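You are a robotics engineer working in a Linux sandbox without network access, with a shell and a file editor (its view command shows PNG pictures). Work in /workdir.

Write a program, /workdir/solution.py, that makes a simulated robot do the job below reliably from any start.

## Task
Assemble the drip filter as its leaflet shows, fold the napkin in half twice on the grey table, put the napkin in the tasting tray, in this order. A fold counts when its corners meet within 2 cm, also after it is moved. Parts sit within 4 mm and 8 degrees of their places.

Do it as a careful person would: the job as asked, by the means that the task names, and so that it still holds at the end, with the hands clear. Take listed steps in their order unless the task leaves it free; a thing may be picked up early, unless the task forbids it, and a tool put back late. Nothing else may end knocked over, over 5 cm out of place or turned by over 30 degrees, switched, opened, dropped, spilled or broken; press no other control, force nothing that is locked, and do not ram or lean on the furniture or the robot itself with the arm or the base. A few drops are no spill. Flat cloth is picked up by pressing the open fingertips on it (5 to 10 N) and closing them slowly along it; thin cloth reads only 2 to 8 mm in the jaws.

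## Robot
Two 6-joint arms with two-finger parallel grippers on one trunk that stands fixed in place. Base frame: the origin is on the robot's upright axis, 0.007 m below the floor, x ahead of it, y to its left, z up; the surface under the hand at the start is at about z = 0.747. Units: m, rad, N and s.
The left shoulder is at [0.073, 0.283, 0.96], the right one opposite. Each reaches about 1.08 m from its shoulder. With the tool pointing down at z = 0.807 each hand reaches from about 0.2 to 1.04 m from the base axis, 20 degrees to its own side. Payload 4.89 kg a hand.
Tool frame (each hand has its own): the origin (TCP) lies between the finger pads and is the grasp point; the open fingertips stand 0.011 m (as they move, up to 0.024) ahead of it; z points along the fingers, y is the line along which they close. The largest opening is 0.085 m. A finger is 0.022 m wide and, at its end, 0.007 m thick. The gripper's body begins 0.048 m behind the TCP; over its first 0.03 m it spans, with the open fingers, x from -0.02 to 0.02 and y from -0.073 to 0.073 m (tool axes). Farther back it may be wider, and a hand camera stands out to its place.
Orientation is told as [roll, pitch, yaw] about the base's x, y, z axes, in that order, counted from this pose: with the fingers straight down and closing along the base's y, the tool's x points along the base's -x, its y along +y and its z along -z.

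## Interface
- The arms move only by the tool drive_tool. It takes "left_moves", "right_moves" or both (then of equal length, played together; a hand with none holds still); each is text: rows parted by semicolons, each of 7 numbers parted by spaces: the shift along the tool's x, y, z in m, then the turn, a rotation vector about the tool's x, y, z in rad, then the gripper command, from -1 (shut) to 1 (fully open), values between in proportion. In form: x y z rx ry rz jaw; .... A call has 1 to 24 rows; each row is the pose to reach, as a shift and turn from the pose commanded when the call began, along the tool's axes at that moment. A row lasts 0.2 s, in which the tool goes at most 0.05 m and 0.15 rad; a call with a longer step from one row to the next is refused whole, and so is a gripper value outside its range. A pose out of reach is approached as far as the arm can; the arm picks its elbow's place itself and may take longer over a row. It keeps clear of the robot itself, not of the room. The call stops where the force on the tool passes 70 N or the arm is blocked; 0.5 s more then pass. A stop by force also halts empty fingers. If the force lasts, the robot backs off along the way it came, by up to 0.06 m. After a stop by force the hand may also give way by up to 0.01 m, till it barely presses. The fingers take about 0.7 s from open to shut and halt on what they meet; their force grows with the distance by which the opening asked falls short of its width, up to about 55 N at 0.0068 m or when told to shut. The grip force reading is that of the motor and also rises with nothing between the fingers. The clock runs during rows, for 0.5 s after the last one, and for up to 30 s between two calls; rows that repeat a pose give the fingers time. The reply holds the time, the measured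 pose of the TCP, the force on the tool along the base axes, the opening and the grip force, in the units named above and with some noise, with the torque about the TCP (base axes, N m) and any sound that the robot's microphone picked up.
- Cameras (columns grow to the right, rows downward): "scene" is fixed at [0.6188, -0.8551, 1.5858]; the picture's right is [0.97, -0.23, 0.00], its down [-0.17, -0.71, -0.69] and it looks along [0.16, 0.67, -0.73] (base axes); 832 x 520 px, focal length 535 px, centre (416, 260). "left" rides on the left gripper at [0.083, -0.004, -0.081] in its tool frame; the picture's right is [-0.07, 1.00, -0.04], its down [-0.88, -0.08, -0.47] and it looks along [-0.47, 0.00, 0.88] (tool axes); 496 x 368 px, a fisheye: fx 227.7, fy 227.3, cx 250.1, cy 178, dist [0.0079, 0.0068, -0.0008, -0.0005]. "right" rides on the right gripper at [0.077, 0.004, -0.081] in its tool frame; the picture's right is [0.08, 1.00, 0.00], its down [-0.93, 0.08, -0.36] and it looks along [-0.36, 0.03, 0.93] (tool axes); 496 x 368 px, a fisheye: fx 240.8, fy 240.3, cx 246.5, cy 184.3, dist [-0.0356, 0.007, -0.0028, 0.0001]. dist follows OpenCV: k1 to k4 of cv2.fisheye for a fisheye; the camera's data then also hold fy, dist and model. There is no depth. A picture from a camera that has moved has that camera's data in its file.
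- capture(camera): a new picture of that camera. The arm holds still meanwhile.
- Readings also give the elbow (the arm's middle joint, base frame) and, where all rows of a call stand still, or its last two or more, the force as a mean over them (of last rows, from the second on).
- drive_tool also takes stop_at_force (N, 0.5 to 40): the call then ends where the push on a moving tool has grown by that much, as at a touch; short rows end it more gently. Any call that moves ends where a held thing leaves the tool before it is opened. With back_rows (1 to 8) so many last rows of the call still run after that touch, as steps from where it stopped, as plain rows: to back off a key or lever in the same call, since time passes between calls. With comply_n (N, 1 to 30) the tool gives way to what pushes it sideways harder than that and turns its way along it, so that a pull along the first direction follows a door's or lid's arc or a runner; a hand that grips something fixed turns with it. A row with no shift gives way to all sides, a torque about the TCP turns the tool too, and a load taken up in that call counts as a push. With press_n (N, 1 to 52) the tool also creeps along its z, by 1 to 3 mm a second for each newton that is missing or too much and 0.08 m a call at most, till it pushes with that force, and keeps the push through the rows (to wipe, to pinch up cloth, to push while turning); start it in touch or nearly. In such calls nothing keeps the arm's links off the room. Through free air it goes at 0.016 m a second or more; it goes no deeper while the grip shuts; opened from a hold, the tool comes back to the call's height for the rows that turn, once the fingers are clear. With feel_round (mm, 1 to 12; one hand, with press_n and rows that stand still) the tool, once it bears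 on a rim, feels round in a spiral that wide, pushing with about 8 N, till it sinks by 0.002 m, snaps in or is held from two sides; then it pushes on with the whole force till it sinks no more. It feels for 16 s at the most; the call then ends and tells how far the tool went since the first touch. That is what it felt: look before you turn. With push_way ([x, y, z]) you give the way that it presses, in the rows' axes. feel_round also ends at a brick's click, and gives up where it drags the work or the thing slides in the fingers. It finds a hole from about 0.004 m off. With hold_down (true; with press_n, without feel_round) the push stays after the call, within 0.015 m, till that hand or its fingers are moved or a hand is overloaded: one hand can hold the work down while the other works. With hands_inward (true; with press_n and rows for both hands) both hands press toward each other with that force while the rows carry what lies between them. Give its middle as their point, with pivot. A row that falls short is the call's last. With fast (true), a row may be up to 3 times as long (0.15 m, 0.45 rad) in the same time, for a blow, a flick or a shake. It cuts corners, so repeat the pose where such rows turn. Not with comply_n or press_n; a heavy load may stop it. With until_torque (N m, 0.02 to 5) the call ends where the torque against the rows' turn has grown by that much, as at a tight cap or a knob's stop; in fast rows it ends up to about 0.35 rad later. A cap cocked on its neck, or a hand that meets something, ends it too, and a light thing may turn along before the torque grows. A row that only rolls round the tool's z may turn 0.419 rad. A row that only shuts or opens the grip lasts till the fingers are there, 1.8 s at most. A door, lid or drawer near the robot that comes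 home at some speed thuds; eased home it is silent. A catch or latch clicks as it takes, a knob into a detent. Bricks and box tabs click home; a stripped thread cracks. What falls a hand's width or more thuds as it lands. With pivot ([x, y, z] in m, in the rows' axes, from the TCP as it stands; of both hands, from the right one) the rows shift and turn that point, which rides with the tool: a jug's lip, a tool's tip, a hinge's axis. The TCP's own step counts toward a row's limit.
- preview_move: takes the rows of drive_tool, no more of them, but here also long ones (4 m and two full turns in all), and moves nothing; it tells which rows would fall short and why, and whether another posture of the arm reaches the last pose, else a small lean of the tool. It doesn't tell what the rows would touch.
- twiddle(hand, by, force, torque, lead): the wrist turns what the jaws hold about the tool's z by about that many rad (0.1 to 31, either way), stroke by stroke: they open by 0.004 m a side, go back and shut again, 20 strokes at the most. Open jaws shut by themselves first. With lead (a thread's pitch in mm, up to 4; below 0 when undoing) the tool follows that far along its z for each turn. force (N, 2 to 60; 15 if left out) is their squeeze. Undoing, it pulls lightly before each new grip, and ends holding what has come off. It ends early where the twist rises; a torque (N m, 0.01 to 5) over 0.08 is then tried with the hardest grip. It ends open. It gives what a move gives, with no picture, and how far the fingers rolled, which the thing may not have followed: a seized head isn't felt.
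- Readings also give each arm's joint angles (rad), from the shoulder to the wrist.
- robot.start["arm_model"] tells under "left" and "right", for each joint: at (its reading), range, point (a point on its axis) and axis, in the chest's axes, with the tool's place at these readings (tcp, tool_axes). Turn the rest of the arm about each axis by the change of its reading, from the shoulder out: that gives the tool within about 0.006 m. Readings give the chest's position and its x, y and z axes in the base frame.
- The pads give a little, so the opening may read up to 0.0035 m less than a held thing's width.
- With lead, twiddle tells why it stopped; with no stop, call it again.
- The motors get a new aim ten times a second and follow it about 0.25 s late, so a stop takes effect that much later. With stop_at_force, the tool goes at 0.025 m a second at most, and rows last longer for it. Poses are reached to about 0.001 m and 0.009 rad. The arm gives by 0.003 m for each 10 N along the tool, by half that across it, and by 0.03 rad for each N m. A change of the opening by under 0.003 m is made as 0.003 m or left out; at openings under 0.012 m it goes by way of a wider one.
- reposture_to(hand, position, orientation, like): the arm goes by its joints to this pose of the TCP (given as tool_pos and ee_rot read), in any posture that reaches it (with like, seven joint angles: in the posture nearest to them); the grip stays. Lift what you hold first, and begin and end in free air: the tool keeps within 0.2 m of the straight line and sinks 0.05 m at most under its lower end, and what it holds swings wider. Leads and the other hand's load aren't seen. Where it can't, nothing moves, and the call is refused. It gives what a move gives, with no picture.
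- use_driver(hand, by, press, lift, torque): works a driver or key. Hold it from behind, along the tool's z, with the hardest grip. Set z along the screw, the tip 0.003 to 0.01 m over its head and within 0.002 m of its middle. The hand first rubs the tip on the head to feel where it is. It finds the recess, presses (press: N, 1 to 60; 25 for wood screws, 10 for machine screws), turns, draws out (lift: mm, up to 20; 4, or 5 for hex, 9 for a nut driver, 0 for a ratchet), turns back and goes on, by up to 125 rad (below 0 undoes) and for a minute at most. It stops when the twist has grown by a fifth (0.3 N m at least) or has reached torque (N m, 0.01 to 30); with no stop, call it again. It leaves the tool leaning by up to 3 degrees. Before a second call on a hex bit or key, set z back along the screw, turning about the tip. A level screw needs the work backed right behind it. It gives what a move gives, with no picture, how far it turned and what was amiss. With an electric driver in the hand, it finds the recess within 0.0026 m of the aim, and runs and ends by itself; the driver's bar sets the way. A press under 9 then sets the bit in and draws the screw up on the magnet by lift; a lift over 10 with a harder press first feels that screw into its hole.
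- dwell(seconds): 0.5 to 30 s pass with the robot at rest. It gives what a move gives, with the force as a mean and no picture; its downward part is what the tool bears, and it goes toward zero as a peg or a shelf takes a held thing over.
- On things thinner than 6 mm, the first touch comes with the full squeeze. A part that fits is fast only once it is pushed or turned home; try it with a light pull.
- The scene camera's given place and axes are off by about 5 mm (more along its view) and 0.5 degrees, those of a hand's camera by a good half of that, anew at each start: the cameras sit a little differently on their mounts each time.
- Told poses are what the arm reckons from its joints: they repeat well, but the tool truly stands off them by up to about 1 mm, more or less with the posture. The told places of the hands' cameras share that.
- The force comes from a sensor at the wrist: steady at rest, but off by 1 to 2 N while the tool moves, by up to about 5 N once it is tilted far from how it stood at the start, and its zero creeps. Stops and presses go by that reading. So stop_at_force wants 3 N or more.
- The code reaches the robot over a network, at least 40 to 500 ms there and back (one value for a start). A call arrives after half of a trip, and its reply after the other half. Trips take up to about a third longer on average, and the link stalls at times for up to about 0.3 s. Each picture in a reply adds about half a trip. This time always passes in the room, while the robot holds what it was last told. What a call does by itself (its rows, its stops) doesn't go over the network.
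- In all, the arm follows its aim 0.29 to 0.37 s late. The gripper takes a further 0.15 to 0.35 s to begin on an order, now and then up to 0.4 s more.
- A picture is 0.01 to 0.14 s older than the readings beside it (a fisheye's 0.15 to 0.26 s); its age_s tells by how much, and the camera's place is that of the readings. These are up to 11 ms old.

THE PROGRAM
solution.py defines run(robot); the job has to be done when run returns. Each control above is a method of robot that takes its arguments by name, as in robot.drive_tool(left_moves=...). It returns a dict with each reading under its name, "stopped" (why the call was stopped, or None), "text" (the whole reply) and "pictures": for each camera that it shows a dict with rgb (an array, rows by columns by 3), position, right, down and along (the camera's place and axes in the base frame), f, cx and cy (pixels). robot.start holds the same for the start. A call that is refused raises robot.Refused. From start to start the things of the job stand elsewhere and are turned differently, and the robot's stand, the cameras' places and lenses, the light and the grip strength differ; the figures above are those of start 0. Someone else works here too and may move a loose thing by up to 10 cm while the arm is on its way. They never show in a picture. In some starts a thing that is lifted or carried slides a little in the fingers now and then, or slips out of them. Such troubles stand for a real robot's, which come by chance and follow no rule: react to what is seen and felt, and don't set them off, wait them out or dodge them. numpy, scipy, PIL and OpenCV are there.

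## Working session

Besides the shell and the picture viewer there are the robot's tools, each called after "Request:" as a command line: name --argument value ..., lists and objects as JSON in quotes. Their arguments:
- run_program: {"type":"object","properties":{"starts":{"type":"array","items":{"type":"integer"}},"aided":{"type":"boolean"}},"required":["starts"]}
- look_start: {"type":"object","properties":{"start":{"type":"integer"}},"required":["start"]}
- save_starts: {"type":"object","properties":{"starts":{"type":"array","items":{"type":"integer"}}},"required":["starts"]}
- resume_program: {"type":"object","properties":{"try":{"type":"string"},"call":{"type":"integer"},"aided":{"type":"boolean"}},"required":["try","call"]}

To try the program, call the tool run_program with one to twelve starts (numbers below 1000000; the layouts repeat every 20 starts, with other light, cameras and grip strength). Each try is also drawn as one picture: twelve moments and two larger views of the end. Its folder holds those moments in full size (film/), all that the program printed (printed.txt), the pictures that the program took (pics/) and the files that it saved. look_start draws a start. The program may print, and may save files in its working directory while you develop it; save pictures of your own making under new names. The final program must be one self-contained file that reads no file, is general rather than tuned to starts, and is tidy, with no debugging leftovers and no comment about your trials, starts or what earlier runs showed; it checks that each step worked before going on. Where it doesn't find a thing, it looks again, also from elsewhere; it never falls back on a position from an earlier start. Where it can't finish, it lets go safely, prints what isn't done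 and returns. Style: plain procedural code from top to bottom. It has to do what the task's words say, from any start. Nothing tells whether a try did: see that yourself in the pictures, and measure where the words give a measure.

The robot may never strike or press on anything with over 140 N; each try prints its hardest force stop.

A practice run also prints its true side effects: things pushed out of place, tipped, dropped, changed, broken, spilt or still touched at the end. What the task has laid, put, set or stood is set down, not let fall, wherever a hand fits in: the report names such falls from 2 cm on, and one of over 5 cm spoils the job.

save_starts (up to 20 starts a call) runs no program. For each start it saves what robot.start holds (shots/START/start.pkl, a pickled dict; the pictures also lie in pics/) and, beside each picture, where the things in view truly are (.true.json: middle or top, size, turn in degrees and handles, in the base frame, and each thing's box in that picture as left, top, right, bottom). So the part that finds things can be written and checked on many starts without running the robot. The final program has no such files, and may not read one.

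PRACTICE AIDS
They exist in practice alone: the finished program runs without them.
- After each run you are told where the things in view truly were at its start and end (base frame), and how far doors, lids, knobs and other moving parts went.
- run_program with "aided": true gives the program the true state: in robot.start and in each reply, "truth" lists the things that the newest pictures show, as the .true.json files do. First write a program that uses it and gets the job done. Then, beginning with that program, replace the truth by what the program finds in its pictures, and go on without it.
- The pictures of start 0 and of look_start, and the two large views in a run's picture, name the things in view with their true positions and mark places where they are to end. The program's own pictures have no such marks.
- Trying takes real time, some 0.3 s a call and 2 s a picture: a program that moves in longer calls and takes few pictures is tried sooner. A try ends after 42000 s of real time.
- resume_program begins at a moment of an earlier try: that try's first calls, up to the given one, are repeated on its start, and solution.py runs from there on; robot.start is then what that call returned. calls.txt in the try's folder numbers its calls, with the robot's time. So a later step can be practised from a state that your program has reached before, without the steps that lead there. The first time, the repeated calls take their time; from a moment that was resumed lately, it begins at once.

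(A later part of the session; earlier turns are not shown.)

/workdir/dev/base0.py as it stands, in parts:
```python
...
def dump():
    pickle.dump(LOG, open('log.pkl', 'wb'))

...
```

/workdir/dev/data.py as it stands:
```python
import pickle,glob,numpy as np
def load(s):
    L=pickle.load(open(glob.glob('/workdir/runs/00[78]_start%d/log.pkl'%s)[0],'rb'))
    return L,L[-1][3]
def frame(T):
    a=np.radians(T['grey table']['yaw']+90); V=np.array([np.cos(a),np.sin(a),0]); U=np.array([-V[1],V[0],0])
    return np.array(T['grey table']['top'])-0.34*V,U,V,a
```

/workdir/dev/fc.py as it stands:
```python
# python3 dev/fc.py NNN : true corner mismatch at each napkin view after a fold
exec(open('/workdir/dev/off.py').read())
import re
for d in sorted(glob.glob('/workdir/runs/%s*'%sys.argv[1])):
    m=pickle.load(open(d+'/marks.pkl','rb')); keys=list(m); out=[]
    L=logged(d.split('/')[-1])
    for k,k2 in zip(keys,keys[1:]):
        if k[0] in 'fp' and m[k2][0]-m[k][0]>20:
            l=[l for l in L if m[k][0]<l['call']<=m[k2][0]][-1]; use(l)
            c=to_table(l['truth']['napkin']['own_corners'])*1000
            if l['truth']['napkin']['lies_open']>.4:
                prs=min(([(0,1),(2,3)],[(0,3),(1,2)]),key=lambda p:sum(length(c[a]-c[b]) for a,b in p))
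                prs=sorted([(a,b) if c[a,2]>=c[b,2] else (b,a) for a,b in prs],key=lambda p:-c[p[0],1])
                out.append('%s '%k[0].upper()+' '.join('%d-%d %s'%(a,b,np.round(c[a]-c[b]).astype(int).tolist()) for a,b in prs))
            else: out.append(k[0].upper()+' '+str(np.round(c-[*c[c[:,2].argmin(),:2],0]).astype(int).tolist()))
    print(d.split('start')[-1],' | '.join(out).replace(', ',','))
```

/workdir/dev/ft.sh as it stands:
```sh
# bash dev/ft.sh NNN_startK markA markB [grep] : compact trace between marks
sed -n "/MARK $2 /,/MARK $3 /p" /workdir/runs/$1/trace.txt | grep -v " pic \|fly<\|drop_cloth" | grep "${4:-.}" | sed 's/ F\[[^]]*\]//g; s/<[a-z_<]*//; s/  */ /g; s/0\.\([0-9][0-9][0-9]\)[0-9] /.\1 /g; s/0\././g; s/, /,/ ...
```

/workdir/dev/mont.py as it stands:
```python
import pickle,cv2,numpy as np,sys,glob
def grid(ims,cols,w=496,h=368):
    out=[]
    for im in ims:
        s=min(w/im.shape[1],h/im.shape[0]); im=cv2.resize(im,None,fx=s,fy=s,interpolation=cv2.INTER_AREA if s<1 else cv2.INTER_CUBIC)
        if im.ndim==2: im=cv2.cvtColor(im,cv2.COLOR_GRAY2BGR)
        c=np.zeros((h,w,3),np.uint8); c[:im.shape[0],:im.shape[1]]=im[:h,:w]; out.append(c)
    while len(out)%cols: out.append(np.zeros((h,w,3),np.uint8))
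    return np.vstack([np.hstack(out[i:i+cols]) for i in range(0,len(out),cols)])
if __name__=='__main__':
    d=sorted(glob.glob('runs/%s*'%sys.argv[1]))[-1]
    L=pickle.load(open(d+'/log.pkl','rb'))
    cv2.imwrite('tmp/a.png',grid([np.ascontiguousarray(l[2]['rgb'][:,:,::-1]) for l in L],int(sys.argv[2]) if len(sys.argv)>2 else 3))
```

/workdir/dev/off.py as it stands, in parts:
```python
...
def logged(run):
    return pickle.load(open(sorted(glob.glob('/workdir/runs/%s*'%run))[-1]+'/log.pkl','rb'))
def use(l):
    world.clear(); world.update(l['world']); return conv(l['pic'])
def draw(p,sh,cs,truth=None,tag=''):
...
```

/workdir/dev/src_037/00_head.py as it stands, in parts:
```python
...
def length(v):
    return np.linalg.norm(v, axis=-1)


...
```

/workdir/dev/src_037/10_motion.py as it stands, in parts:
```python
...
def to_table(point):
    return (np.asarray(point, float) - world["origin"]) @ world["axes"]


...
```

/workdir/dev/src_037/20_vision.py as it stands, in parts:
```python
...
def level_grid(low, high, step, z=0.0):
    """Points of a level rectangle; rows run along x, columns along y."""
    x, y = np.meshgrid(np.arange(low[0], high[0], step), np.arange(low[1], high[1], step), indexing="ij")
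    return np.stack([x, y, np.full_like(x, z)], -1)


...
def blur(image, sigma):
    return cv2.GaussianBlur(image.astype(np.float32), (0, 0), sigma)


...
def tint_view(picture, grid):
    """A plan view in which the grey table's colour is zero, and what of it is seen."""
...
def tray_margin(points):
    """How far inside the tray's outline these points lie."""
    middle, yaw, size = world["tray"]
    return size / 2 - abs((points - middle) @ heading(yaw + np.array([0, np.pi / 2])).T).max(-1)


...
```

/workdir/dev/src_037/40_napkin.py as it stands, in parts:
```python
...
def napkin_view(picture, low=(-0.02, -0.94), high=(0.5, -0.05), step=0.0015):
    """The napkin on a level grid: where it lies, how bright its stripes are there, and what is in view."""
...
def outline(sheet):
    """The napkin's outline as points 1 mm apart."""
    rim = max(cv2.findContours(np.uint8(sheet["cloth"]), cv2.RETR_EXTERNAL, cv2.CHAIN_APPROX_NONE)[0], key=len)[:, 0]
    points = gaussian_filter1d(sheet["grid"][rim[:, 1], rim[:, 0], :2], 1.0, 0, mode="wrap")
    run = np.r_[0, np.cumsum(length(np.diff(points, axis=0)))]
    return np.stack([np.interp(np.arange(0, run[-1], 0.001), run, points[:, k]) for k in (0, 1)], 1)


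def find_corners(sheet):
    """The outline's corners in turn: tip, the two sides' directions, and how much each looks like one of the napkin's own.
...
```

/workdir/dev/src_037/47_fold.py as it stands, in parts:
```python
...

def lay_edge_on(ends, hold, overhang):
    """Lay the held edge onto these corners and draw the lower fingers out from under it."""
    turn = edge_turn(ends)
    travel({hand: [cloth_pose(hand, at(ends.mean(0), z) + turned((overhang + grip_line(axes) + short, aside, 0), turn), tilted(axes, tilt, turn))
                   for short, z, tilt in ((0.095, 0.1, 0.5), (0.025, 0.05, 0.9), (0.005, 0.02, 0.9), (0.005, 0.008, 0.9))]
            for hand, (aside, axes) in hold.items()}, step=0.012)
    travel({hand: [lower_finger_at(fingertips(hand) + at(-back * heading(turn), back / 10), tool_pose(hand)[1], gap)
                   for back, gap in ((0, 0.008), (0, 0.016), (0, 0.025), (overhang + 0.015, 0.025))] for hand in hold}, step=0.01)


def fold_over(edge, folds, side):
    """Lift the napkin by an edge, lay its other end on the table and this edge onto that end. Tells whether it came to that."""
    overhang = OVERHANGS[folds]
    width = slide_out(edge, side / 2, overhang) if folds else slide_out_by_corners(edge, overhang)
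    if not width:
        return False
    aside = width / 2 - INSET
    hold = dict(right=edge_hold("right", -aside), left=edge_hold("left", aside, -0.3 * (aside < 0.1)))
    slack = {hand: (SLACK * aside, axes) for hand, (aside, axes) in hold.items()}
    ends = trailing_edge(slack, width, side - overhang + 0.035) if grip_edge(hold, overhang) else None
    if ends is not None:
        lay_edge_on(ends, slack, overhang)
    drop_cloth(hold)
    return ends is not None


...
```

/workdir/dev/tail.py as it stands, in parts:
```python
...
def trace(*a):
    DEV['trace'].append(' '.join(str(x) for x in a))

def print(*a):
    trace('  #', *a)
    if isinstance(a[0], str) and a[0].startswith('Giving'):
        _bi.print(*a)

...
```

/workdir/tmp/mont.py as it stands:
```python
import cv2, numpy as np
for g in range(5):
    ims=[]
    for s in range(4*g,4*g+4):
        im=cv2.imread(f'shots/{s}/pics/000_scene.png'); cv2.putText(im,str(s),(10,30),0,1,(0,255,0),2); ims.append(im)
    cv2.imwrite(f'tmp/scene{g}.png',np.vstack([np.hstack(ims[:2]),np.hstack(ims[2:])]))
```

View /workdir/tmp/a.png

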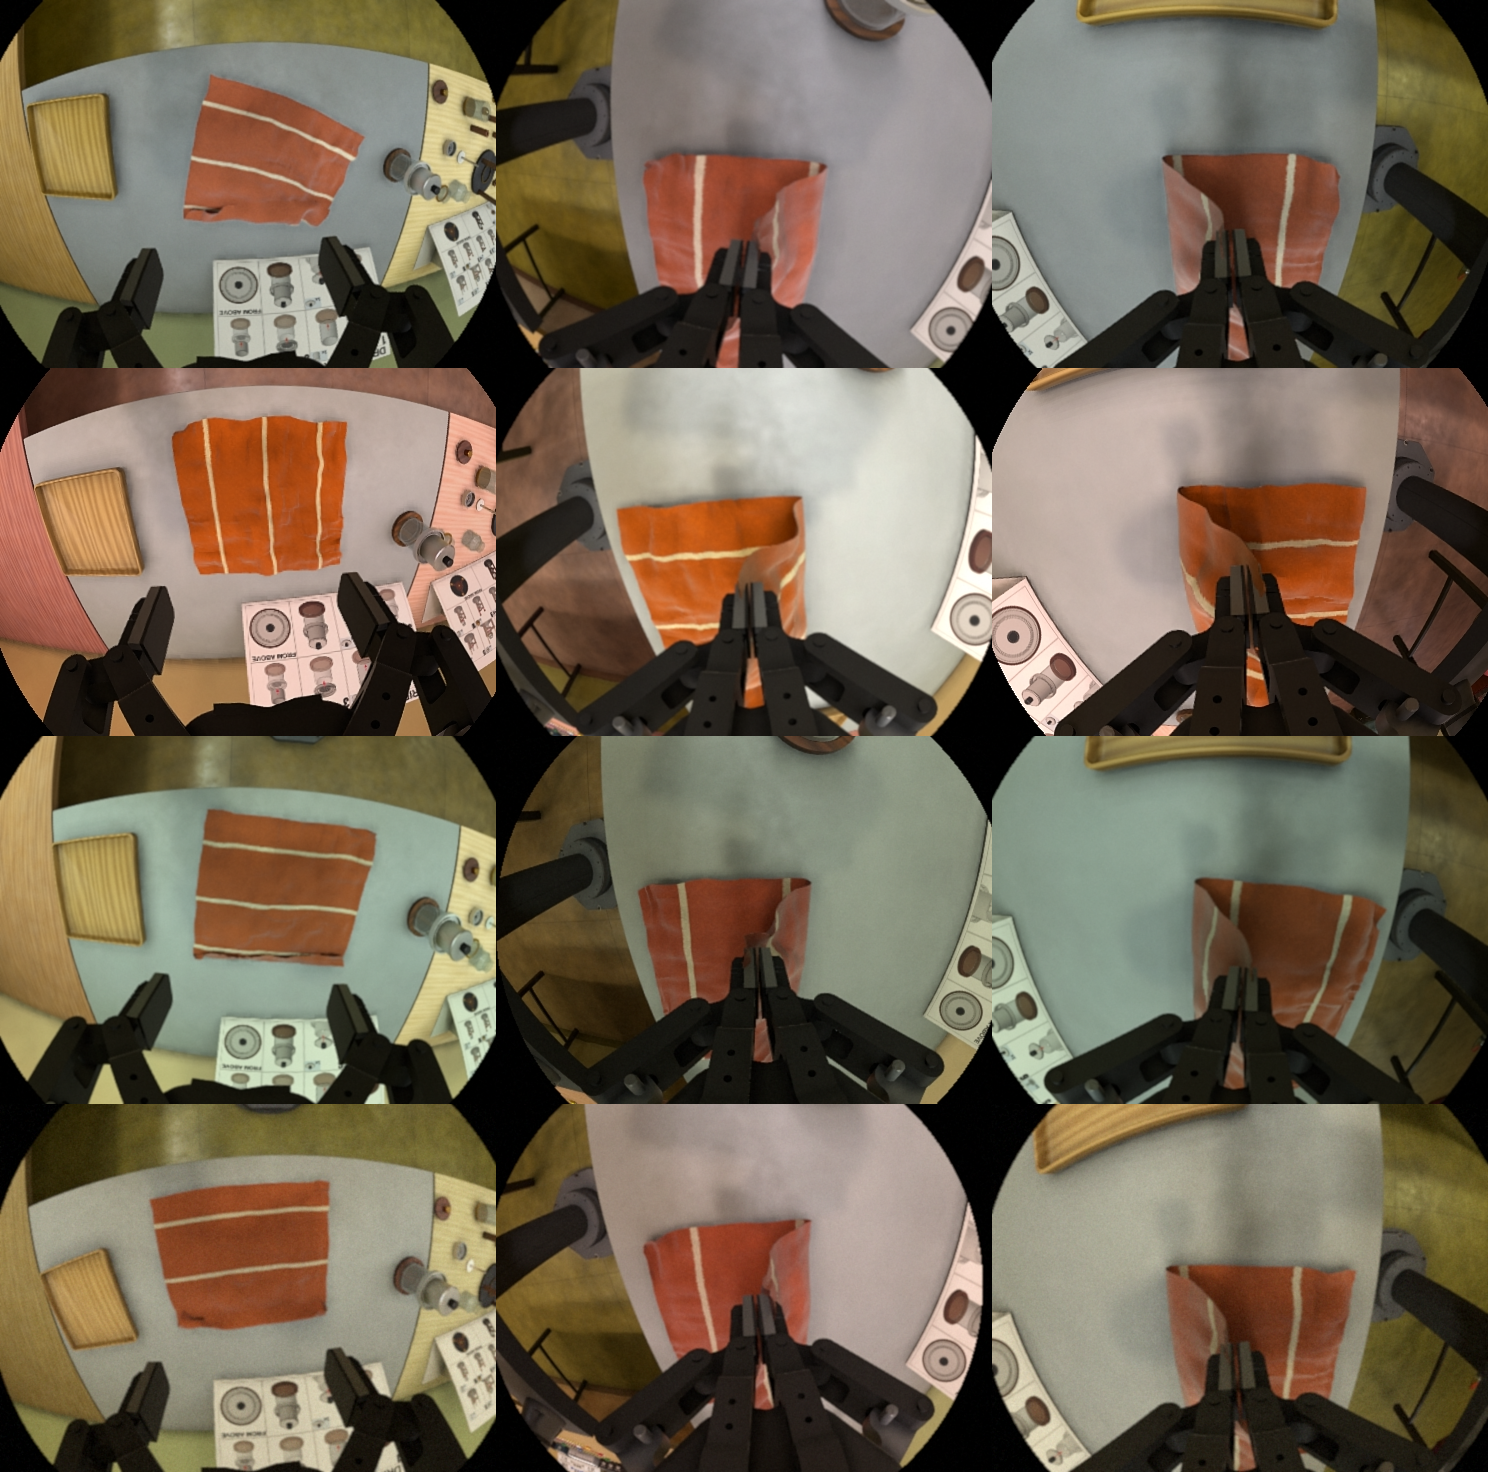

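```bash
cd /workdir && cat > dev/fq.py <<'E'
# python3 dev/fq.py NNN... : per fold: held width, trailing width/skew/offset, corner heights, movement of the lower corners, result
import re,glob,sys,numpy as np
for a in sys.argv[1:]:
 for d in sorted(glob.glob('/workdir/runs/%s*'%a)):
  tr=open(d+'/trace.txt').read()
  for seg in tr.split('MARK ')[1:]:
    if not seg.startswith('fold_over') or 'lay_edge_on' not in seg: continue
    es=re.findall(r'# edge (\S+) straight (\S+) own (\S+) (\S+) \[ *(\S+) +(\S+?) *\] \[ *(\S+) +(\S+?) *\]',seg[:seg.rindex('lay_edge_on')])
    es=np.array(es,float); h,t=es[0],es[-1]
    C=lambda pat:np.array(eval(re.findall(pat+r'.*? C(\[\[.*?\]\])',seg)[-1]))
    s='%s held %.3f trail %.3f st %.3f own %.2f %.2f x %.0f skew %+.0f off %+.0f'%(d[-11:],h[0],t[0],t[1],t[2],t[3],500*(t[4]+t[6]),1000*(t[4]-t[6]),500*(t[5]+t[7])+410)
    if ' C[[' in seg:
      b,e=C('carry_edge<trailing'),C('lay_edge_on')
      lo=sorted(np.argsort(b[:,2])[:2],key=lambda i:-b[i,1]); hi=sorted(np.argsort(b[:,2])[2:],key=lambda i:-b[i,1])
      s+=' z %s moved %s err %s'%(b[lo,2].tolist(),(e-b)[lo,:2].tolist(),(e[hi]-e[lo]).tolist())
      if h[0]>.25: s+=' seen %s'%np.round(t[4:].reshape(2,2)*1000-b[lo,:2]).astype(int).tolist()
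    print(s.replace(', ',',').replace('0.','.'))
E
python3 dev/fq.py 036 037
```

```text
036_start40 held .342 trail .322 st .999 own 1.00 1.00 x 39 skew +0 off +4
036_start40 held .170 trail .157 st .999 own 1.00 .98 x 37 skew -3 off +4
036_start42 held .328 trail .312 st .998 own 1.00 1.00 x 25 skew -5 off -10
036_start42 held .156 trail .160 st .999 own 1.00 1.00 x 40 skew -4 off +7
036_start44 held .334 trail .321 st .999 own 1.00 .95 x 12 skew +1 off -2
036_start44 held .334 trail .333 st .994 own .74 1.00 x 28 skew +38 off +11
036_start44 held .162 trail .165 st 1.000 own 1.00 .99 x 38 skew +16 off +23
036_start54 held .340 trail .329 st 1.000 own 1.00 1.00 x 32 skew +6 off +11
036_start54 held .164 trail .164 st 1.000 own 1.00 1.00 x 68 skew -6 off +8
037_start41 held .328 trail .319 st .998 own .89 1.00 x 42 skew +13 off +9 z [13,2] moved [[0,1],[-1,0]] err [[-2,4,4],[-3,-4,4]] seen [[0,6],[-1,2]]
037_start41 held .156 trail .165 st 1.000 own 1.00 1.00 x 59 skew +20 off +27 z [11,0] moved [[-2,0],[0,0]] err [[1,-1,8],[5,2,15]]
037_start43 held .326 trail .313 st .996 own .90 .82 x 40 skew +10 off +10 z [15,10] moved [[0,4],[-2,-1]] err [[-2,2,3],[-12,-13,-6]] seen [[-7,1],[-9,-12]]
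037_start43 held .156 trail .160 st .998 own .92 1.00 x 40 skew -1 off +9 z [8,11] moved [[-2,-3],[0,0]] err [[-10,1,13],[5,0,5]]
037_start45 held .312 trail .322 st .997 own 1.00 1.00 x 32 skew -10 off +7 z [1,1] moved [[-10,2],[4,0]] err [[17,-9,9],[-8,7,13]] seen [[1,-1],[-2,-1]]
037_start45 held .163 trail .161 st .998 own .90 .91 x 28 skew -5 off +3 z [1,6] moved [[-2,-5],[-2,-2]] err [[10,0,8],[-11,-2,-1]]
037_start46 held .325 trail .332 st .999 own 1.00 1.00 x 28 skew -2 off -9 z [1,1] moved [[0,0],[0,0]] err [[-4,-9,0],[6,-1,0]] seen [[-4,-1],[4,-3]]
037_start46 held .161 trail .163 st 1.000 own 1.00 1.00 x 40 skew -8 off -13 z [1,1] moved [[0,0],[0,0]] err [[4,-1,1],[6,-2,3]]
037_start48 held .330 trail .326 st 1.000 own 1.00 1.00 x 43 skew +1 off +7 z [8,2] moved [[-1,0],[-1,0]] err [[2,-3,0],[-2,1,4]] seen [[1,2],[-4,3]]
037_start48 held .159 trail .168 st 1.000 own 1.00 1.00 x 47 skew +4 off +14 z [13,2] moved [[0,-3],[0,0]] err [[2,0,3],[4,-1,4]]
037_start49 held .315 trail .316 st .998 own 1.00 .98 x 28 skew +19 off +1 z [1,9] moved [[3,-1],[-9,-2]] err [[-4,3,1],[15,-6,-7]] seen [[-1,4],[0,-8]]
037_start49 held .160 trail .147 st 1.000 own .80 1.00 x 43 skew -10 off -15 z [7,2] moved [[-4,-1],[-1,1]] err [[4,-3,3],[3,-7,9]]
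```

```bash
cd /workdir
python3 dev/res.py 037 | cut -c1-150; python3 dev/res.py 036 | cut -c1-150; grep -h "held thing" runs/03[67]*/trace.txt | sed 's/ F\[[^]]*\]//g; s/C\[\[.*\]\]//; s/  */ /g' | cut -c1-230
```

```text
41 909s LLFFT lost[] search0 miss0 high[-2.0 0.9 1.1 1.4 1.3] cpu 21 | off 1 tilt 0 dz 0 -0 1 1 1 1 | spread 16 tray [-2. -2.]
43 600s LFFT lost['plate'] search0 miss0 high[0.4 0.5 0.5 0.9 0.6] cpu 18 | off 2 tilt 0 dz -0 0 1 1 1 0 | spread 14 tray [-2. -4.]
45 1390s LFFTLLLLLLLLLL lost[] search0 miss0 high[-0.1 0.2 0.4 0.9 0.8] cpu 37 | off 1 tilt 0 dz 0 0 0 1 1 1 | spread 439 tray [-27. 394.] Giving up: 
46 932s LFFFFLLFFT lost['carry_edge', 'grip_edge'] search0 miss0 high[0.3 0.3 0.6 1.1 0.8] cpu 24 | off 2 tilt 0 dz 0 -0 1 1 1 0 | spread 11 tray [ 1.
47 489s LLL lost['carry_edge'] search0 miss0 high[-0.0 -0.3 0.0 0.6 -0.0] cpu 19 | off 1 tilt 0 dz -1 -1 -1 -1 -1 -1 | spread 336 tray [ 77. 407.] Giv
48 1141s LLLLLLLLLFFTLL lost['carry_edge'] search0 miss0 high[0.1 0.7 1.1 0.6 0.8] cpu 35 | off 1 tilt 0 dz 1 2 2 2 2 2 | spread 321 tray [ 40. 434.] 
49 1225s LLLLLLFFT lost[] search1 miss0 high[0.2 0.3 3.6 2.9 0.9 1.2 0.9] cpu 34 | off 2 tilt 0 dz -0 0 0 1 1 1 | spread 15 tray [-3. -4.]
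50 773s LLLL lost['carry_edge'] search1 miss0 high[-0.1 -0.0 0.1 4.1 4.2 4.2 4.2 4.1 4.1 4.1 4.1 4.0 3.9 4.2 4.0 4.1 4.0 0.1] cpu 31 | off 2 tilt 0 dz
40 903s LFFLFFT lost['lid'] search1 miss2 high[-0.0 -1.1 -0.8 -0.6 -1.4] cpu 20 | off 1 tilt 0 dz -1 -1 -0 0 -0 0 | spread 26 tray [-7. -3.]
42 777s LLFFT lost[] search1 miss0 high[0.2 -0.8 2.6 2.0 2.2] cpu 24 | off 1 tilt 3 dz 0 0 0 2 2 2 | spread 14 tray [-11.   0.]
44 1454s LLFLLLLLFLFFT lost[] search0 miss0 high[0.2 -1.9 -1.9 -1.6 -2.4] cpu 33 | off 1 tilt 0 dz -0 -0 -2 -1 -1 -2 | spread 15 tray [-4. -8.]
54 990s LLFFFT lost[] search0 miss0 high[-0.1 -1.0 1.9 -1.2 -1.4] cpu 19 | off 1 tilt 0 dz -0 -0 -1 -1 0 0 | spread 24 tray [-8. -2.]
148 255s fly<bring:lid<stack L [ 0.1985 -0.0724 0.0875] g0.0107 stopped in row 8 (left hand): the held thing left the tool; the commanded pose is now the measured one
204 377s pinch<pinch_corners<lay_out L [ 0.281 -0.4914 0.027 ] g0.0048 stopped in row 7 (left hand): the held thing left the tool; the commanded pose is now the measured one
94 181s fly<bring:plate<put_aside L [ 0.3196 -0.1533 0.043 ] g0.0699 stopped in row 18 (left hand): the held thing left the tool; the commanded pose is now the measured one
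162 328s carry_edge<lift_corners<lay_out L [ 0.1378 -0.3546 0.3164] g0.0000 R [ 0.0552 -0.5671 0.3166] g0.0021 stopped in row 9 (left hand): the held thing left the tool; the commanded pose is now the measured one
221 492s grip_edge<fold_over<wrapped L [ 0.0491 -0.2297 0.2146] g0.0000 R [ 0.0502 -0.4891 0.2126] g0.0016 stopped in row 10 (left hand): the held thing left the tool; the commanded pose is now the measured one
173 359s carry_edge<lift_corners<lay_out L [ 0.1002 -0.3477 0.3064] g0.0000 R [ 0.0764 -0.5348 0.3095] g0.0016 stopped in row 16 (left hand): the held thing left the tool; the commanded pose is now the measured one
209 398s carry_edge<lift_corners<lay_out L [ 0.1253 -0.3994 0.1589] g0.0000 R [ 0.3024 -0.5533 0.1635] g0.0020 stopped in row 5 (left hand): the held thing left the tool; the commanded pose is now the measured one
322 670s carry_edge<lift_corners<lay_out L [ 0.2325 -0.2121 0.1528] g0.0000 R [ 0.1231 -0.452 0.1547] g0.0012 stopped in row 5 (left hand): the held thing left the tool; the commanded pose is now the measured one
```

```bash
cd /workdir && for x in "47 16[89]\|17[0-3]" "48 20[5-9]" "50 31[89]\|32[0-2]"; do set -- $x; grep "^\($2\) " runs/037_start$1/trace.txt | sed 's/C\[\[.*\]\]//; s/  */ /g; s/<pinch_corners<lay_out//' | cut -c1-170; done; cat > tmp/u3.py <<'E'
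import re,glob
for d in sorted(glob.glob('/workdir/runs/03[67]*')):
    ls=open(d+'/trace.txt').read().split('\n'); out=[]
    for i,l in enumerate(ls):
        m=re.match(r'  # (\w)\w+ pinch .* (\S+)$',l)
        if m:
            t=[int(re.search(r' (\d+)s ',x)[1]) for x in ls[i-2:i]]
            f=re.search(r'F\[(.*?)\]',ls[i-1])[1].split(',')[-1]
            out.append('%s%s/%ds/%s'%(m[1],m[2],t[1]-t[0],f.strip()))
    print(d[-2:],*out)
E
python3 tmp/u3.py
```

```text
168 pic 32 left look<look<pinch_corners
169 343s pinch L [ 0.2229 -0.408 0.0548] g0.0332 F[0.4, 0.1, 0.8] 
170 344s pinch L [ 0.2248 -0.4082 0.0381] g0.0332 F[0.2, -0.4, 0.8] 
171 346s feel_down<pinch<pinch_corners L [ 0.2236 -0.4083 0.0261] g0.0332 F[0.4, 0.5, 1.4] stopped in row 6 (left hand): the force on the tool changed by as much as was a
172 354s pinch L [ 0.2245 -0.4086 0.0269] g0.0049 F[-1.0, 0.9, 7.8] 
173 359s carry_edge<lift_corners<lay_out L [ 0.1002 -0.3477 0.3064] g0.0000 F[0.5, -0.1, 0.4] R [ 0.0764 -0.5348 0.3095] g0.0016 F[0.7, -0.7, 1.1] stopped in row 16 (left
205 386s pinch L [ 0.1236 -0.3994 0.0347] g0.0399 F[-0.1, -0.2, 0.2] 
206 388s feel_down<pinch<pinch_corners L [ 0.125 -0.3999 0.0254] g0.0399 F[-0.7, 0.3, 1.4] stopped in row 6 (left hand): the force on the tool changed by as much as was a
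207 389s feel_down<pinch<pinch_corners L [ 0.1248 -0.3997 0.0254] g0.0399 F[0.0, 0.1, 1.2] stopped in row 3 (left hand): the force on the tool changed by as much as was a
208 396s pinch L [ 0.1262 -0.4 0.0272] g0.0069 F[-0.4, -0.2, 9.1] 
209 398s carry_edge<lift_corners<lay_out L [ 0.1253 -0.3994 0.1589] g0.0000 F[-0.4, 0.1, -0.5] R [ 0.3024 -0.5533 0.1635] g0.0020 F[0.9, 0.1, -0.1] stopped in row 5 (left
318 653s pinch L [ 0.2305 -0.2145 0.0541] g0.0341 F[0.3, -0.2, -0.7] 
319 654s pinch L [ 0.2303 -0.2145 0.0359] g0.0341 F[0.1, 0.4, -0.4] 
320 656s feel_down<pinch<pinch_corners L [ 0.2303 -0.2144 0.0254] g0.0341 F[0.2, 0.0, 0.1] stopped in row 6 (left hand): the force on the tool changed by as much as was a
321 669s pinch L [ 0.2307 -0.2145 0.0273] g0.0059 F[0.1, -0.6, 8.3] 
322 670s carry_edge<lift_corners<lay_out L [ 0.2325 -0.2121 0.1528] g0.0000 F[0.1, 0.1, -0.4] R [ 0.1231 -0.452 0.1547] g0.0012 F[-1.0, -0.3, -0.2] stopped in row 5 (left
40 r3.3/8s/8.0 l1.5/2s/2.2 r1.5/18s/7.5 l1.5/22s/7.5
42 r2.0/8s/7.7 l0.0/4s/6.9 l2.0/3s/10.0 r7.6/9s/7.8 l0.0/4s/7.0 l1.6/4s/10.2
44 r1.6/18s/6.6 l0.8/12s/8.6 r1.6/27s/9.0 l0.0/4s/7.1 l1.6/3s/9.6 r1.2/5s/7.4 l0.0/14s/7.6 l1.6/4s/10.1 r1.6/18s/8.8 l1.6/20s/8.6 r1.6/10s/8.1 l1.6/27s/8.1 l1.6/19s/7.9 r3.5/27s/9.0 l1.6/22s/6.6 r1.2/8s/8.5 l0.0/13s/8.1 l1.6/4s/10.2
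54 r3.2/9s/8.2 l7.7/8s/7.7 r1.6/4s/7.5 l1.6/5s/7.4
41 r2.1/9s/6.6 l3.5/10s/8.8 r1.8/4s/8.2 l2.1/10s/8.2
43 r2.1/4s/8.3 l2.3/4s/8.2
45 r1.5/23s/8.5 l1.5/15s/8.0 r0.9/9s/7.7 l2.4/11s/8.6 l1.1/5s/8.4 r3.3/9s/8.0 l1.5/9s/8.6 r1.5/5s/7.6 r1.5/11s/8.9 l1.5/4s/7.5 r1.5/5s/8.4 r2.0/8s/8.2 l0.0/11s/8.1 l1.1/5s/10.1 r1.5/8s/8.2 l2.4/9s/8.0 r1.5/8s/8.4 l3.5/9s/8.6 r1.5/28s/8.1 l1.5/10s/8.7
46 r0.0/4s/7.1 r2.1/3s/10.5 l0.7/4s/8.6 r2.1/4s/6.8 l2.1/4s/7.3 r0.7/4s/7.5 l3.2/14s/7.3
47 r1.6/4s/8.9 l4.9/8s/7.8 r4.9/8s/9.0 r5.9/9s/8.4
48 r1.7/4s/7.9 l1.7/3s/8.2 r2.0/2s/9.1 l0.0/3s/9.5 l6.9/7s/9.1 r0.0/3s/7.6 r1.7/3s/9.9 l1.7/8s/7.6 r5.0/8s/8.8 r5.0/9s/7.6 l3.3/7s/9.2 r8.3/3s/7.3 r0.0/5s/8.1 r5.9/8s/9.9 l7.9/5s/7.2 r2.0/4s/7.7 r0.0/4s/8.2 r5.0/9s/10.5 l2.0/4s/7.9
49 r2.2/8s/7.3 l5.8/8s/7.3 r4.7/8s/8.1 l0.0/4s/7.4 l1.4/4s/8.6 r7.2/9s/8.4 l2.2/5s/7.4 r0.0/4s/7.7 r2.9/3s/10.2 l0.0/3s/8.8 l0.0/4s/9.3 r4.3/14s/7.9 l1.4/4s/7.8 r1.4/3s/8.3 l2.2/13s/7.8
50 r1.5/22s/8.6 l1.9/17s/7.7 r0.0/18s/6.9 r1.9/8s/9.9 l2.5/3s/8.0 r5.3/31s/8.6 l5.9/13s/8.3 r2.5/3s/7.6
```

```bash
cd /workdir && cat > tmp/u3.py <<'E'
import re,glob
for d in sorted(glob.glob('/workdir/runs/03[67]*')):
    ls=open(d+'/trace.txt').read().split('\n'); out=[]
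    for i,l in enumerate(ls):
        m=re.match(r'  # (\w)\w+ pinch .* (\S+)$',l)
        if m and (float(m[2])>3.6 or 0<float(m[2])<1.3):
            g=[]
            for x in ls[i:]:
                if 'MARK' in x: break
                k=re.search(r'carry_edge.* %s \[.*?\] g(\S+)'%m[1].upper(),x)
                if k: g.append('%.1f'%(1000*float(k[1])))
            out.append('%s%s>%s'%(m[1],m[2],','.join(g[:1]+g[-1:])))
    print(d[-2:],*out)
E
python3 tmp/u3.py; cat > tmp/u4.py <<'E'
exec(open('/workdir/dev/off.py').read())
data=[]
for d in sorted(glob.glob('/workdir/runs/03[67]*')):
    last=None
    for i,l in enumerate(logged(d.split('/')[-1])):
        if 'see_napkin' not in l['where']: continue
        p=use(l); c=to_table(l['truth']['napkin']['own_corners'])
        if last is not None and length(c-last).max()<.05: continue
        last=c; data.append((d[-2:],i,l))
pickle.dump(data,open('tmp/views.pkl','wb')); print(len(data))
E
python3 tmp/u4.py; ls runs | cut -c1-3 | uniq -c | tr '\n' ' '; ls shots | tr '\n' ' '
```

```text
40
42 r7.6>1.6,1.6
44 l0.8>0.8,0.8 r1.2>1.2,1.2 r1.2>1.2,1.2
54 l7.7>7.7,1.9
41
43
45 r0.9>0.9,0.9 l1.1>1.1,1.1 l1.1>1.1,1.1
46 l0.7>0.5,0.0 r0.7>0.7,0.5
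47 l4.9>0.0,0.0 r4.9>1.9,1.9 r5.9>
48 l6.9>0.0,0.0 r5.0>2.0,2.0 r5.0>2.0,1.7 r8.3>1.7,1.7 r5.9>2.6,2.6 l7.9>2.3,2.3 r5.0>1.3,1.3
49 l5.8>2.2,2.2 r4.7>4.0,2.5 r7.2>2.9,2.9 r4.3>4.3,4.0
50 r5.3>1.2,1.2 l5.9>0.0,0.0
94
      1 002       1 003       1 004       1 005       1 006      10 007      10 008       1 009       1 010       4 011       4 012       1 013       1 014       6 015       3 016       1 017       1 018       1 019       1 020       1 021       1 022       1 023       1 024       1 025       1 026       1 027       1 028       1 029       1 030       1 031       1 032       1 033       1 034       1 035       4 036       8 037 0 1 10 11 12 13 14 15 16 17 18 19 2 3 4 5 6 7 8 9 
```

```bash
cd /workdir && cat > tmp/u5.py <<'E'
exec(open('/workdir/dev/off.py').read())
from itertools import combinations
data=pickle.load(open('tmp/views.pkl','rb'))
rows=[];prs=[];ims=[]
for s,i,l in data:
    p=use(l); sh=napkin_view(p); c=to_table(l['truth']['napkin']['own_corners'])[:,:2]
    if sh['area']<.004: continue
    if sh['area']>.075 or min(max(length(c[0]-c[1]),length(c[2]-c[3])),max(length(c[0]-c[3]),length(c[2]-c[1])))<.035: continue
    cs=find_corners(sh); R=.001*len(outline(sh))
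    for k in cs:
        d=length(c-k['tip']); k['ids']=set(np.flatnonzero(d<.03))
        rows.append((k['own'],k['ways'][0]@k['ways'][1],len(k['ids'])))
    for a,b in combinations(cs,2):
        chord,arc=length(a['tip']-b['tip']),R/2-abs(abs(b['run']-a['run'])-R/2)
        if a['ids'] and b['ids']: prs.append((s,i,min(a['own'],b['own']),max(a['own'],b['own']),a['stripe']!=b['stripe'],chord,arc,any((x-y)%2 for x in a['ids'] for y in b['ids'])))
    sh=napkin_view(p,(-0.02,-0.72),(0.47,-0.15)); im=draw(p,sh,find_corners(sh),None,'%s p%d'%(s,i))
    g=sh['grid']; k=im.shape[0]/g.shape[0]; px=lambda q:tuple(int(x) for x in ((g[-1,-1,:2]-q[:2])/sh['step']*k)[::-1])
    for n,q in enumerate(c): cv2.circle(im,px(q),4,(0,255,0) if n%2 else (255,255,0),-1)
    if s not in '45 47 48 49 50': ims.append(im)
r=np.array(rows)
for lo,hi in ((.8,1.1),(.6,.8),(.4,.6),(.0,.4)):
    for cl,ch in ((-1,-.45),(-.45,-.2),(-.2,.2),(.2,.5),(.5,1)):
        m=(r[:,0]>=lo)&(r[:,0]<hi)&(r[:,1]>=cl)&(r[:,1]<ch)
        if m.any(): print('own',lo,'cos',cl,'n',m.sum(),'one',(r[m,2]==1).sum(),'two',(r[m,2]>1).sum())
for p in sorted(prs,key=lambda p:p[5]):print(p[0],p[1],'%.2f %.2f'%p[2:4],'diff' if p[4] else 'same','%.2f %.2f'%p[5:7],'ADJ' if p[7] else 'diag',end=' | ')
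cv2.imwrite('tmp/a.png',montage(ims,6,300,260))
E
python3 tmp/u5.py
```

```text
own 0.8 cos -0.2 n 48 one 38 two 3
own 0.6 cos -0.45 n 3 one 2 two 0
own 0.6 cos -0.2 n 11 one 6 two 3
own 0.6 cos 0.2 n 1 one 1 two 0
own 0.4 cos -0.45 n 7 one 3 two 0
own 0.4 cos -0.2 n 2 one 1 two 0
own 0.4 cos 0.2 n 4 one 1 two 0
own 0.0 cos -1 n 74 one 15 two 2
own 0.0 cos -0.45 n 37 one 6 two 0
own 0.0 cos -0.2 n 24 one 8 two 0
own 0.0 cos 0.2 n 15 one 12 two 0
own 0.0 cos 0.5 n 20 one 18 two 0
44 48 0.01 0.28 diff 0.06 0.07 ADJ | 49 49 0.01 0.65 diff 0.06 0.07 diag | 48 31 0.87 0.87 diff 0.08 0.11 ADJ | 40 39 0.02 0.19 same 0.09 0.10 ADJ | 41 36 0.02 0.17 diff 0.10 0.12 ADJ | 49 58 0.01 0.96 diff 0.12 0.14 ADJ | 50 41 0.01 0.02 same 0.13 0.15 ADJ | 45 50 0.02 0.34 diff 0.14 0.14 ADJ | 44 54 0.30 0.64 diff 0.15 0.17 ADJ | 47 36 0.86 1.00 same 0.15 0.19 ADJ | 44 56 0.90 0.90 same 0.16 0.18 ADJ | 48 53 0.88 0.93 diff 0.16 0.30 diag | 44 67 0.66 0.71 diff 0.17 0.17 ADJ | 46 28 0.01 0.95 same 0.17 0.19 ADJ | 44 67 0.90 0.98 diff 0.18 0.18 ADJ | 48 48 0.00 0.02 same 0.18 0.22 ADJ | 50 44 0.28 0.34 same 0.19 0.21 ADJ | 50 44 0.07 0.34 same 0.20 0.22 ADJ | 44 51 0.01 0.99 same 0.20 0.24 ADJ | 47 30 0.02 0.91 diff 0.21 0.28 diag | 47 36 0.04 1.00 diff 0.21 0.21 ADJ | 41 36 0.17 1.00 diff 0.21 0.33 ADJ | 42 46 0.31 0.99 same 0.22 0.25 ADJ | 40 39 0.19 1.00 same 0.22 0.35 ADJ | 50 41 0.02 0.98 same 0.22 0.27 ADJ | 41 36 0.02 1.00 same 0.22 0.29 diag | 49 52 0.16 0.19 diff 0.23 0.23 ADJ | 44 56 0.90 0.98 same 0.23 0.40 diag | 42 43 0.02 1.00 diff 0.23 0.30 diag | 44 38 0.26 0.97 same 0.23 0.24 ADJ | 40 39 0.02 1.00 same 0.23 0.30 diag | 46 28 0.01 1.00 diff 0.23 0.31 diag | 50 41 0.01 0.98 same 0.23 0.34 diag | 45 55 0.02 0.05 diff 0.23 0.26 ADJ | 50 47 0.33 1.00 same 0.24 0.25 ADJ | 44 35 0.26 0.89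 same 0.24 0.29 ADJ | 48 31 0.87 1.00 same 0.24 0.39 diag | 45 31 0.91 0.94 diff 0.24 0.31 ADJ | 48 31 0.87 1.00 diff 0.25 0.32 ADJ | 44 51 0.00 0.99 same 0.25 0.27 ADJ | 44 54 0.64 0.99 diff 0.26 0.26 ADJ | 54 36 0.86 0.88 diff 0.26 0.32 ADJ | 54 39 0.11 0.99 same 0.26 0.28 ADJ | 41 39 0.09 0.16 diff 0.26 0.27 ADJ | 44 54 0.14 0.99 diff 0.26 0.27 ADJ | 44 56 0.90 0.98 same 0.27 0.29 ADJ | 46 31 0.72 0.91 diff 0.27 0.27 ADJ | 46 28 0.95 1.00 diff 0.27 0.33 ADJ | 54 39 0.02 0.99 same 0.28 0.29 ADJ | 45 55 0.05 0.28 same 0.28 0.29 ADJ | 48 53 0.79 0.93 diff 0.28 0.28 ADJ | 49 55 0.36 0.95 diff 0.28 0.28 ADJ | 49 58 0.33 0.96 diff 0.28 0.28 ADJ | 45 55 0.02 0.28 diff 0.28 0.34 diag | 44 54 0.14 0.30 diff 0.28 0.32 ADJ | 43 32 0.30 0.79 diff 0.29 0.31 ADJ | 47 34 0.06 0.95 diff 0.29 0.29 ADJ | 47 33 0.05 0.48 diff 0.29 0.29 ADJ | 48 34 0.19 0.64 same 0.29 0.32 ADJ | 42 46 0.01 0.99 diff 0.30 0.33 ADJ | 48 34 0.02 0.64 diff 0.31 0.31 ADJ | 45 74 0.10 0.42 same 0.31 0.31 ADJ | 46 46 0.05 0.60 diff 0.31 0.31 ADJ | 50 50 0.12 0.86 diff 0.31 0.31 ADJ | 50 52 0.12 0.97 diff 0.31 0.31 ADJ | 48 53 0.79 0.88 same 0.31 0.37 ADJ | 44 67 0.71 0.98 diff 0.31 0.32 ADJ | 46 44 0.01 0.67 same 0.32 0.32 ADJ | 48 41 0.30 0.41 same 0.32 0.32 ADJ | 44 38 0.62 0.97 diff 0.32 0.32 ADJ | 44 48 0.28 0.85 diff 0.32 0.32 ADJ | 54 50 0.87 0.89 diff 0.32 0.32 ADJ | 44 54 0.30 0.99 same 0.33 0.43 diag | 44 67 0.66 0.90 diff 0.33 0.34 ADJ | 44 48 0.01 0.85 same 0.33 0.38 ADJ | 48 42 0.31 0.59 diff 0.34 0.43 ADJ | 49 58 0.01 0.33 same 0.34 0.42 diag | 44 54 0.14 0.64 same 0.34 0.49 diag | 47 36 0.04 0.86 diff 0.34 0.41 diag | 50 44 0.07 0.28 same 0.35 0.43 diag | 44 67 0.66 0.98 same 0.36 0.48 diag | 44 67 0.71 0.90 same 0.37 0.49 diag | 42 46 0.01 0.31 diff 0.38 0.40 diag | 48 51 0.01 0.74 diff 0.40 0.55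 diag | 54 39 0.02 0.11 same 0.40 0.44 diag | 48 34 0.02 0.19 diff 0.41 0.41 diag | 44 38 0.26 0.62 diff 0.41 0.52 diag | 45 61 0.03 0.17 diff 0.42 0.45 diag | 44 51 0.00 0.01 same 0.42 0.51 diag | 45 67 0.04 0.35 diff 0.43 0.45 diag | 
```

View /workdir/tmp/a.png

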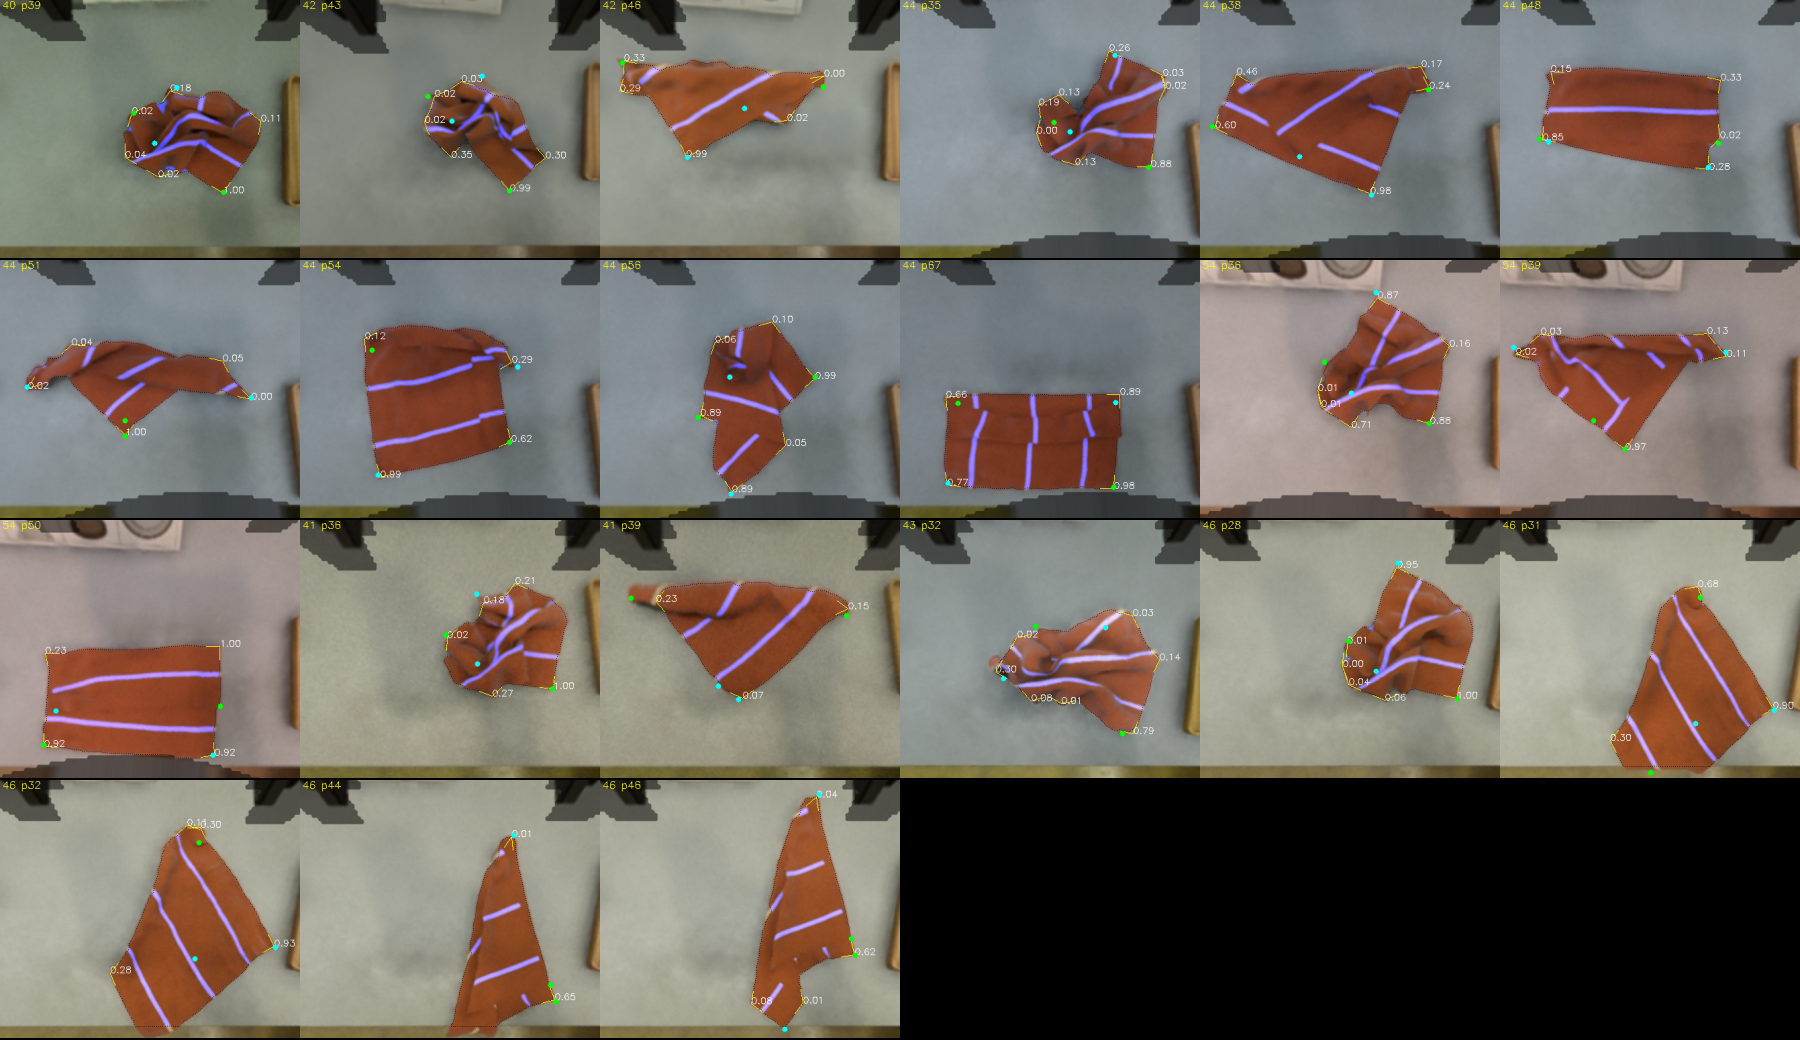

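```bash
cd /workdir && cat > tmp/u6.py <<'E'
exec(open('/workdir/dev/off.py').read())
import re
keep=[]
for d in sorted(glob.glob('/workdir/runs/03[67]*')):
    L=logged(d.split('/')[-1])
    ids=[i for i,l in enumerate(L) if 'put_in_tray' in l['where'] and 'slide_out' not in l['where'] and 'look_for' not in l['where'] and 'genexpr' not in l['where']]
    if not ids: continue
    l=L[ids[0]]; p=use(l); keep.append((d[-2:],l))
    g=level_grid((0.02,-.94),(.42,-.62),.001,.007); v,seen=tint_view(p,g); red=blur(v@(1,-1,0),1.2); yel=blur(v@(0,1,-1),1.2)
    m=tray_margin(g[...,:2]); c=to_table(l['truth']['napkin']['centre']); nap=length(g[...,:2]-c[:2])<.065
    f=lambda a,k:np.round(np.percentile(a[k],(15,50,90)),2)
    print(d[-2:],'nap',f(red,nap),f(yel,nap)[1],'wall',f(red,(m>-.005)&(m<.012)),f(yel,(m>-.005)&(m<.012))[1],'floor',f(red,(m>.012)&(m<.018)),re.findall(r'area (\d\.\d\d)\n',open(d+'/trace.txt').read())[:9])
pickle.dump(keep,open('tmp/trays.pkl','wb'))
E
python3 tmp/u6.py; cat dev/mock.py; cat tmp/t7.py
```

```text
40 nap [0.73 0.75 0.77] 0.51 wall [0.25 0.32 0.37] 0.57 floor [0.21 0.23 0.26] ['0.94', '0.94', '0.98', '1.05']
42 nap [0.6  0.62 0.63] 0.59 wall [0.2  0.28 0.35] 0.35 floor [0.19 0.22 0.26] ['0.98', '0.98', '1.04', '1.08']
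44 nap [0.71 0.74 0.75] 0.43 wall [0.24 0.31 0.38] 0.36 floor [0.21 0.22 0.25] ['0.97', '0.97', '0.97', '0.97', '0.97', '1.06']
54 nap [0.58 0.6  0.61] 0.45 wall [0.19 0.27 0.34] 0.42 floor [0.17 0.19 0.29] ['0.98', '0.98', '1.03', '1.08']
41 nap [0.6  0.63 0.65] 0.46 wall [0.12 0.23 0.29] 0.39 floor [0.16 0.18 0.21] ['0.97', '0.97', '0.97', '1.01']
43 nap [0.6  0.61 0.62] 0.37 wall [0.18 0.25 0.3 ] 0.69 floor [0.16 0.17 0.2 ] ['0.99', '0.99', '1.00', '1.04']
45 nap [0.7  0.72 0.73] 1.17 wall [0.17 0.25 0.31] 0.48 floor [0.16 0.18 0.21] ['1.06', '1.06', '1.15', '1.24', '1.24', '1.27', '1.27']
46 nap [0.6  0.62 0.63] 0.55 wall [0.2  0.28 0.35] 0.4 floor [0.18 0.2  0.22] ['1.01', '1.01', '1.02', '1.06']
48 nap [0.64 0.66 0.67] 0.86 wall [0.24 0.34 0.42] 0.44 floor [0.22 0.23 0.26] ['0.97', '0.97', '0.98', '1.19', '1.19', '1.56', '1.56']
49 nap [0.62 0.65 0.66] 0.48 wall [0.23 0.3  0.35] 0.49 floor [0.21 0.22 0.25] ['1.03', '1.03', '1.06', '1.13']
# kinematic stand-in for the robot: exec after dev/off.py, then mock(logged_entry)
class Mock:
    class Refused(Exception): pass
    def __init__(s):
        s.r={'stopped':None}; s.floor=0.0015; s.room=1
        for h in HANDS: s.r.update({h+'_tool_pos':np.array([.46,.48*SIDE[h],1.06]),h+'_ee_rot':[0,0,0],h+'_finger_gap':.085})
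    def drive_tool(s,**k):
        s.r=dict(s.r)
        for h in HANDS:
            if h+'_moves' not in k: continue
            rows=np.array([r.split() for r in k[h+'_moves'].split(';')],float); assert len(rows)<=24
            R0=Rotation.from_euler('xyz',s.r[h+'_ee_rot']).as_matrix()@FINGERS_DOWN; p0=s.r[h+'_tool_pos']
            full=np.vstack([np.zeros(7),rows]); rot=Rotation.from_rotvec(full[:,3:6])
            assert length(np.diff(full[:,:3],axis=0)).max()<=.05 and (rot[:-1].inv()*rot[1:]).magnitude().max()<=.15,'long row'
            room=min(room_left(arm_balls(h,to_table(p0+R0@r[:3]),world['axes'].T@R0@q.as_matrix(),(r[6]+1)*.0425)) for r,q in zip(full,rot))
            s.r.update({h+'_tool_pos':p0+R0@rows[-1,:3],h+'_ee_rot':Rotation.from_matrix(R0@rot[-1].as_matrix()@FINGERS_DOWN).as_euler('xyz'),h+'_finger_gap':max((rows[-1,6]+1)*.0425,s.floor)})
            f=sys._getframe(2)
            while f.f_code.co_name in('travel','move'): f=f.f_back
            print('  ',f.f_code.co_name,h[0],len(rows),np.round(to_table(s.r[h+'_tool_pos']),3),'room %.3f'%room)
        return s.r
def mock(l):
    use(l); world['robot']=Mock(); world['reply']=world['robot'].r; world['jaws']={h:.085 for h in HANDS}
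def snap(*a): pass
exec(open('/workdir/dev/off.py').read()); exec(open('/workdir/dev/mock.py').read())
L=logged('036_start44'); mock(L[41]); seq=iter([41,41,41,43,44,74,75,76,77,78,79,80,81])
look=lambda h: conv(L[next(seq)]['pic'])
serve_napkin(); [withdraw(h) for h in HANDS]
```

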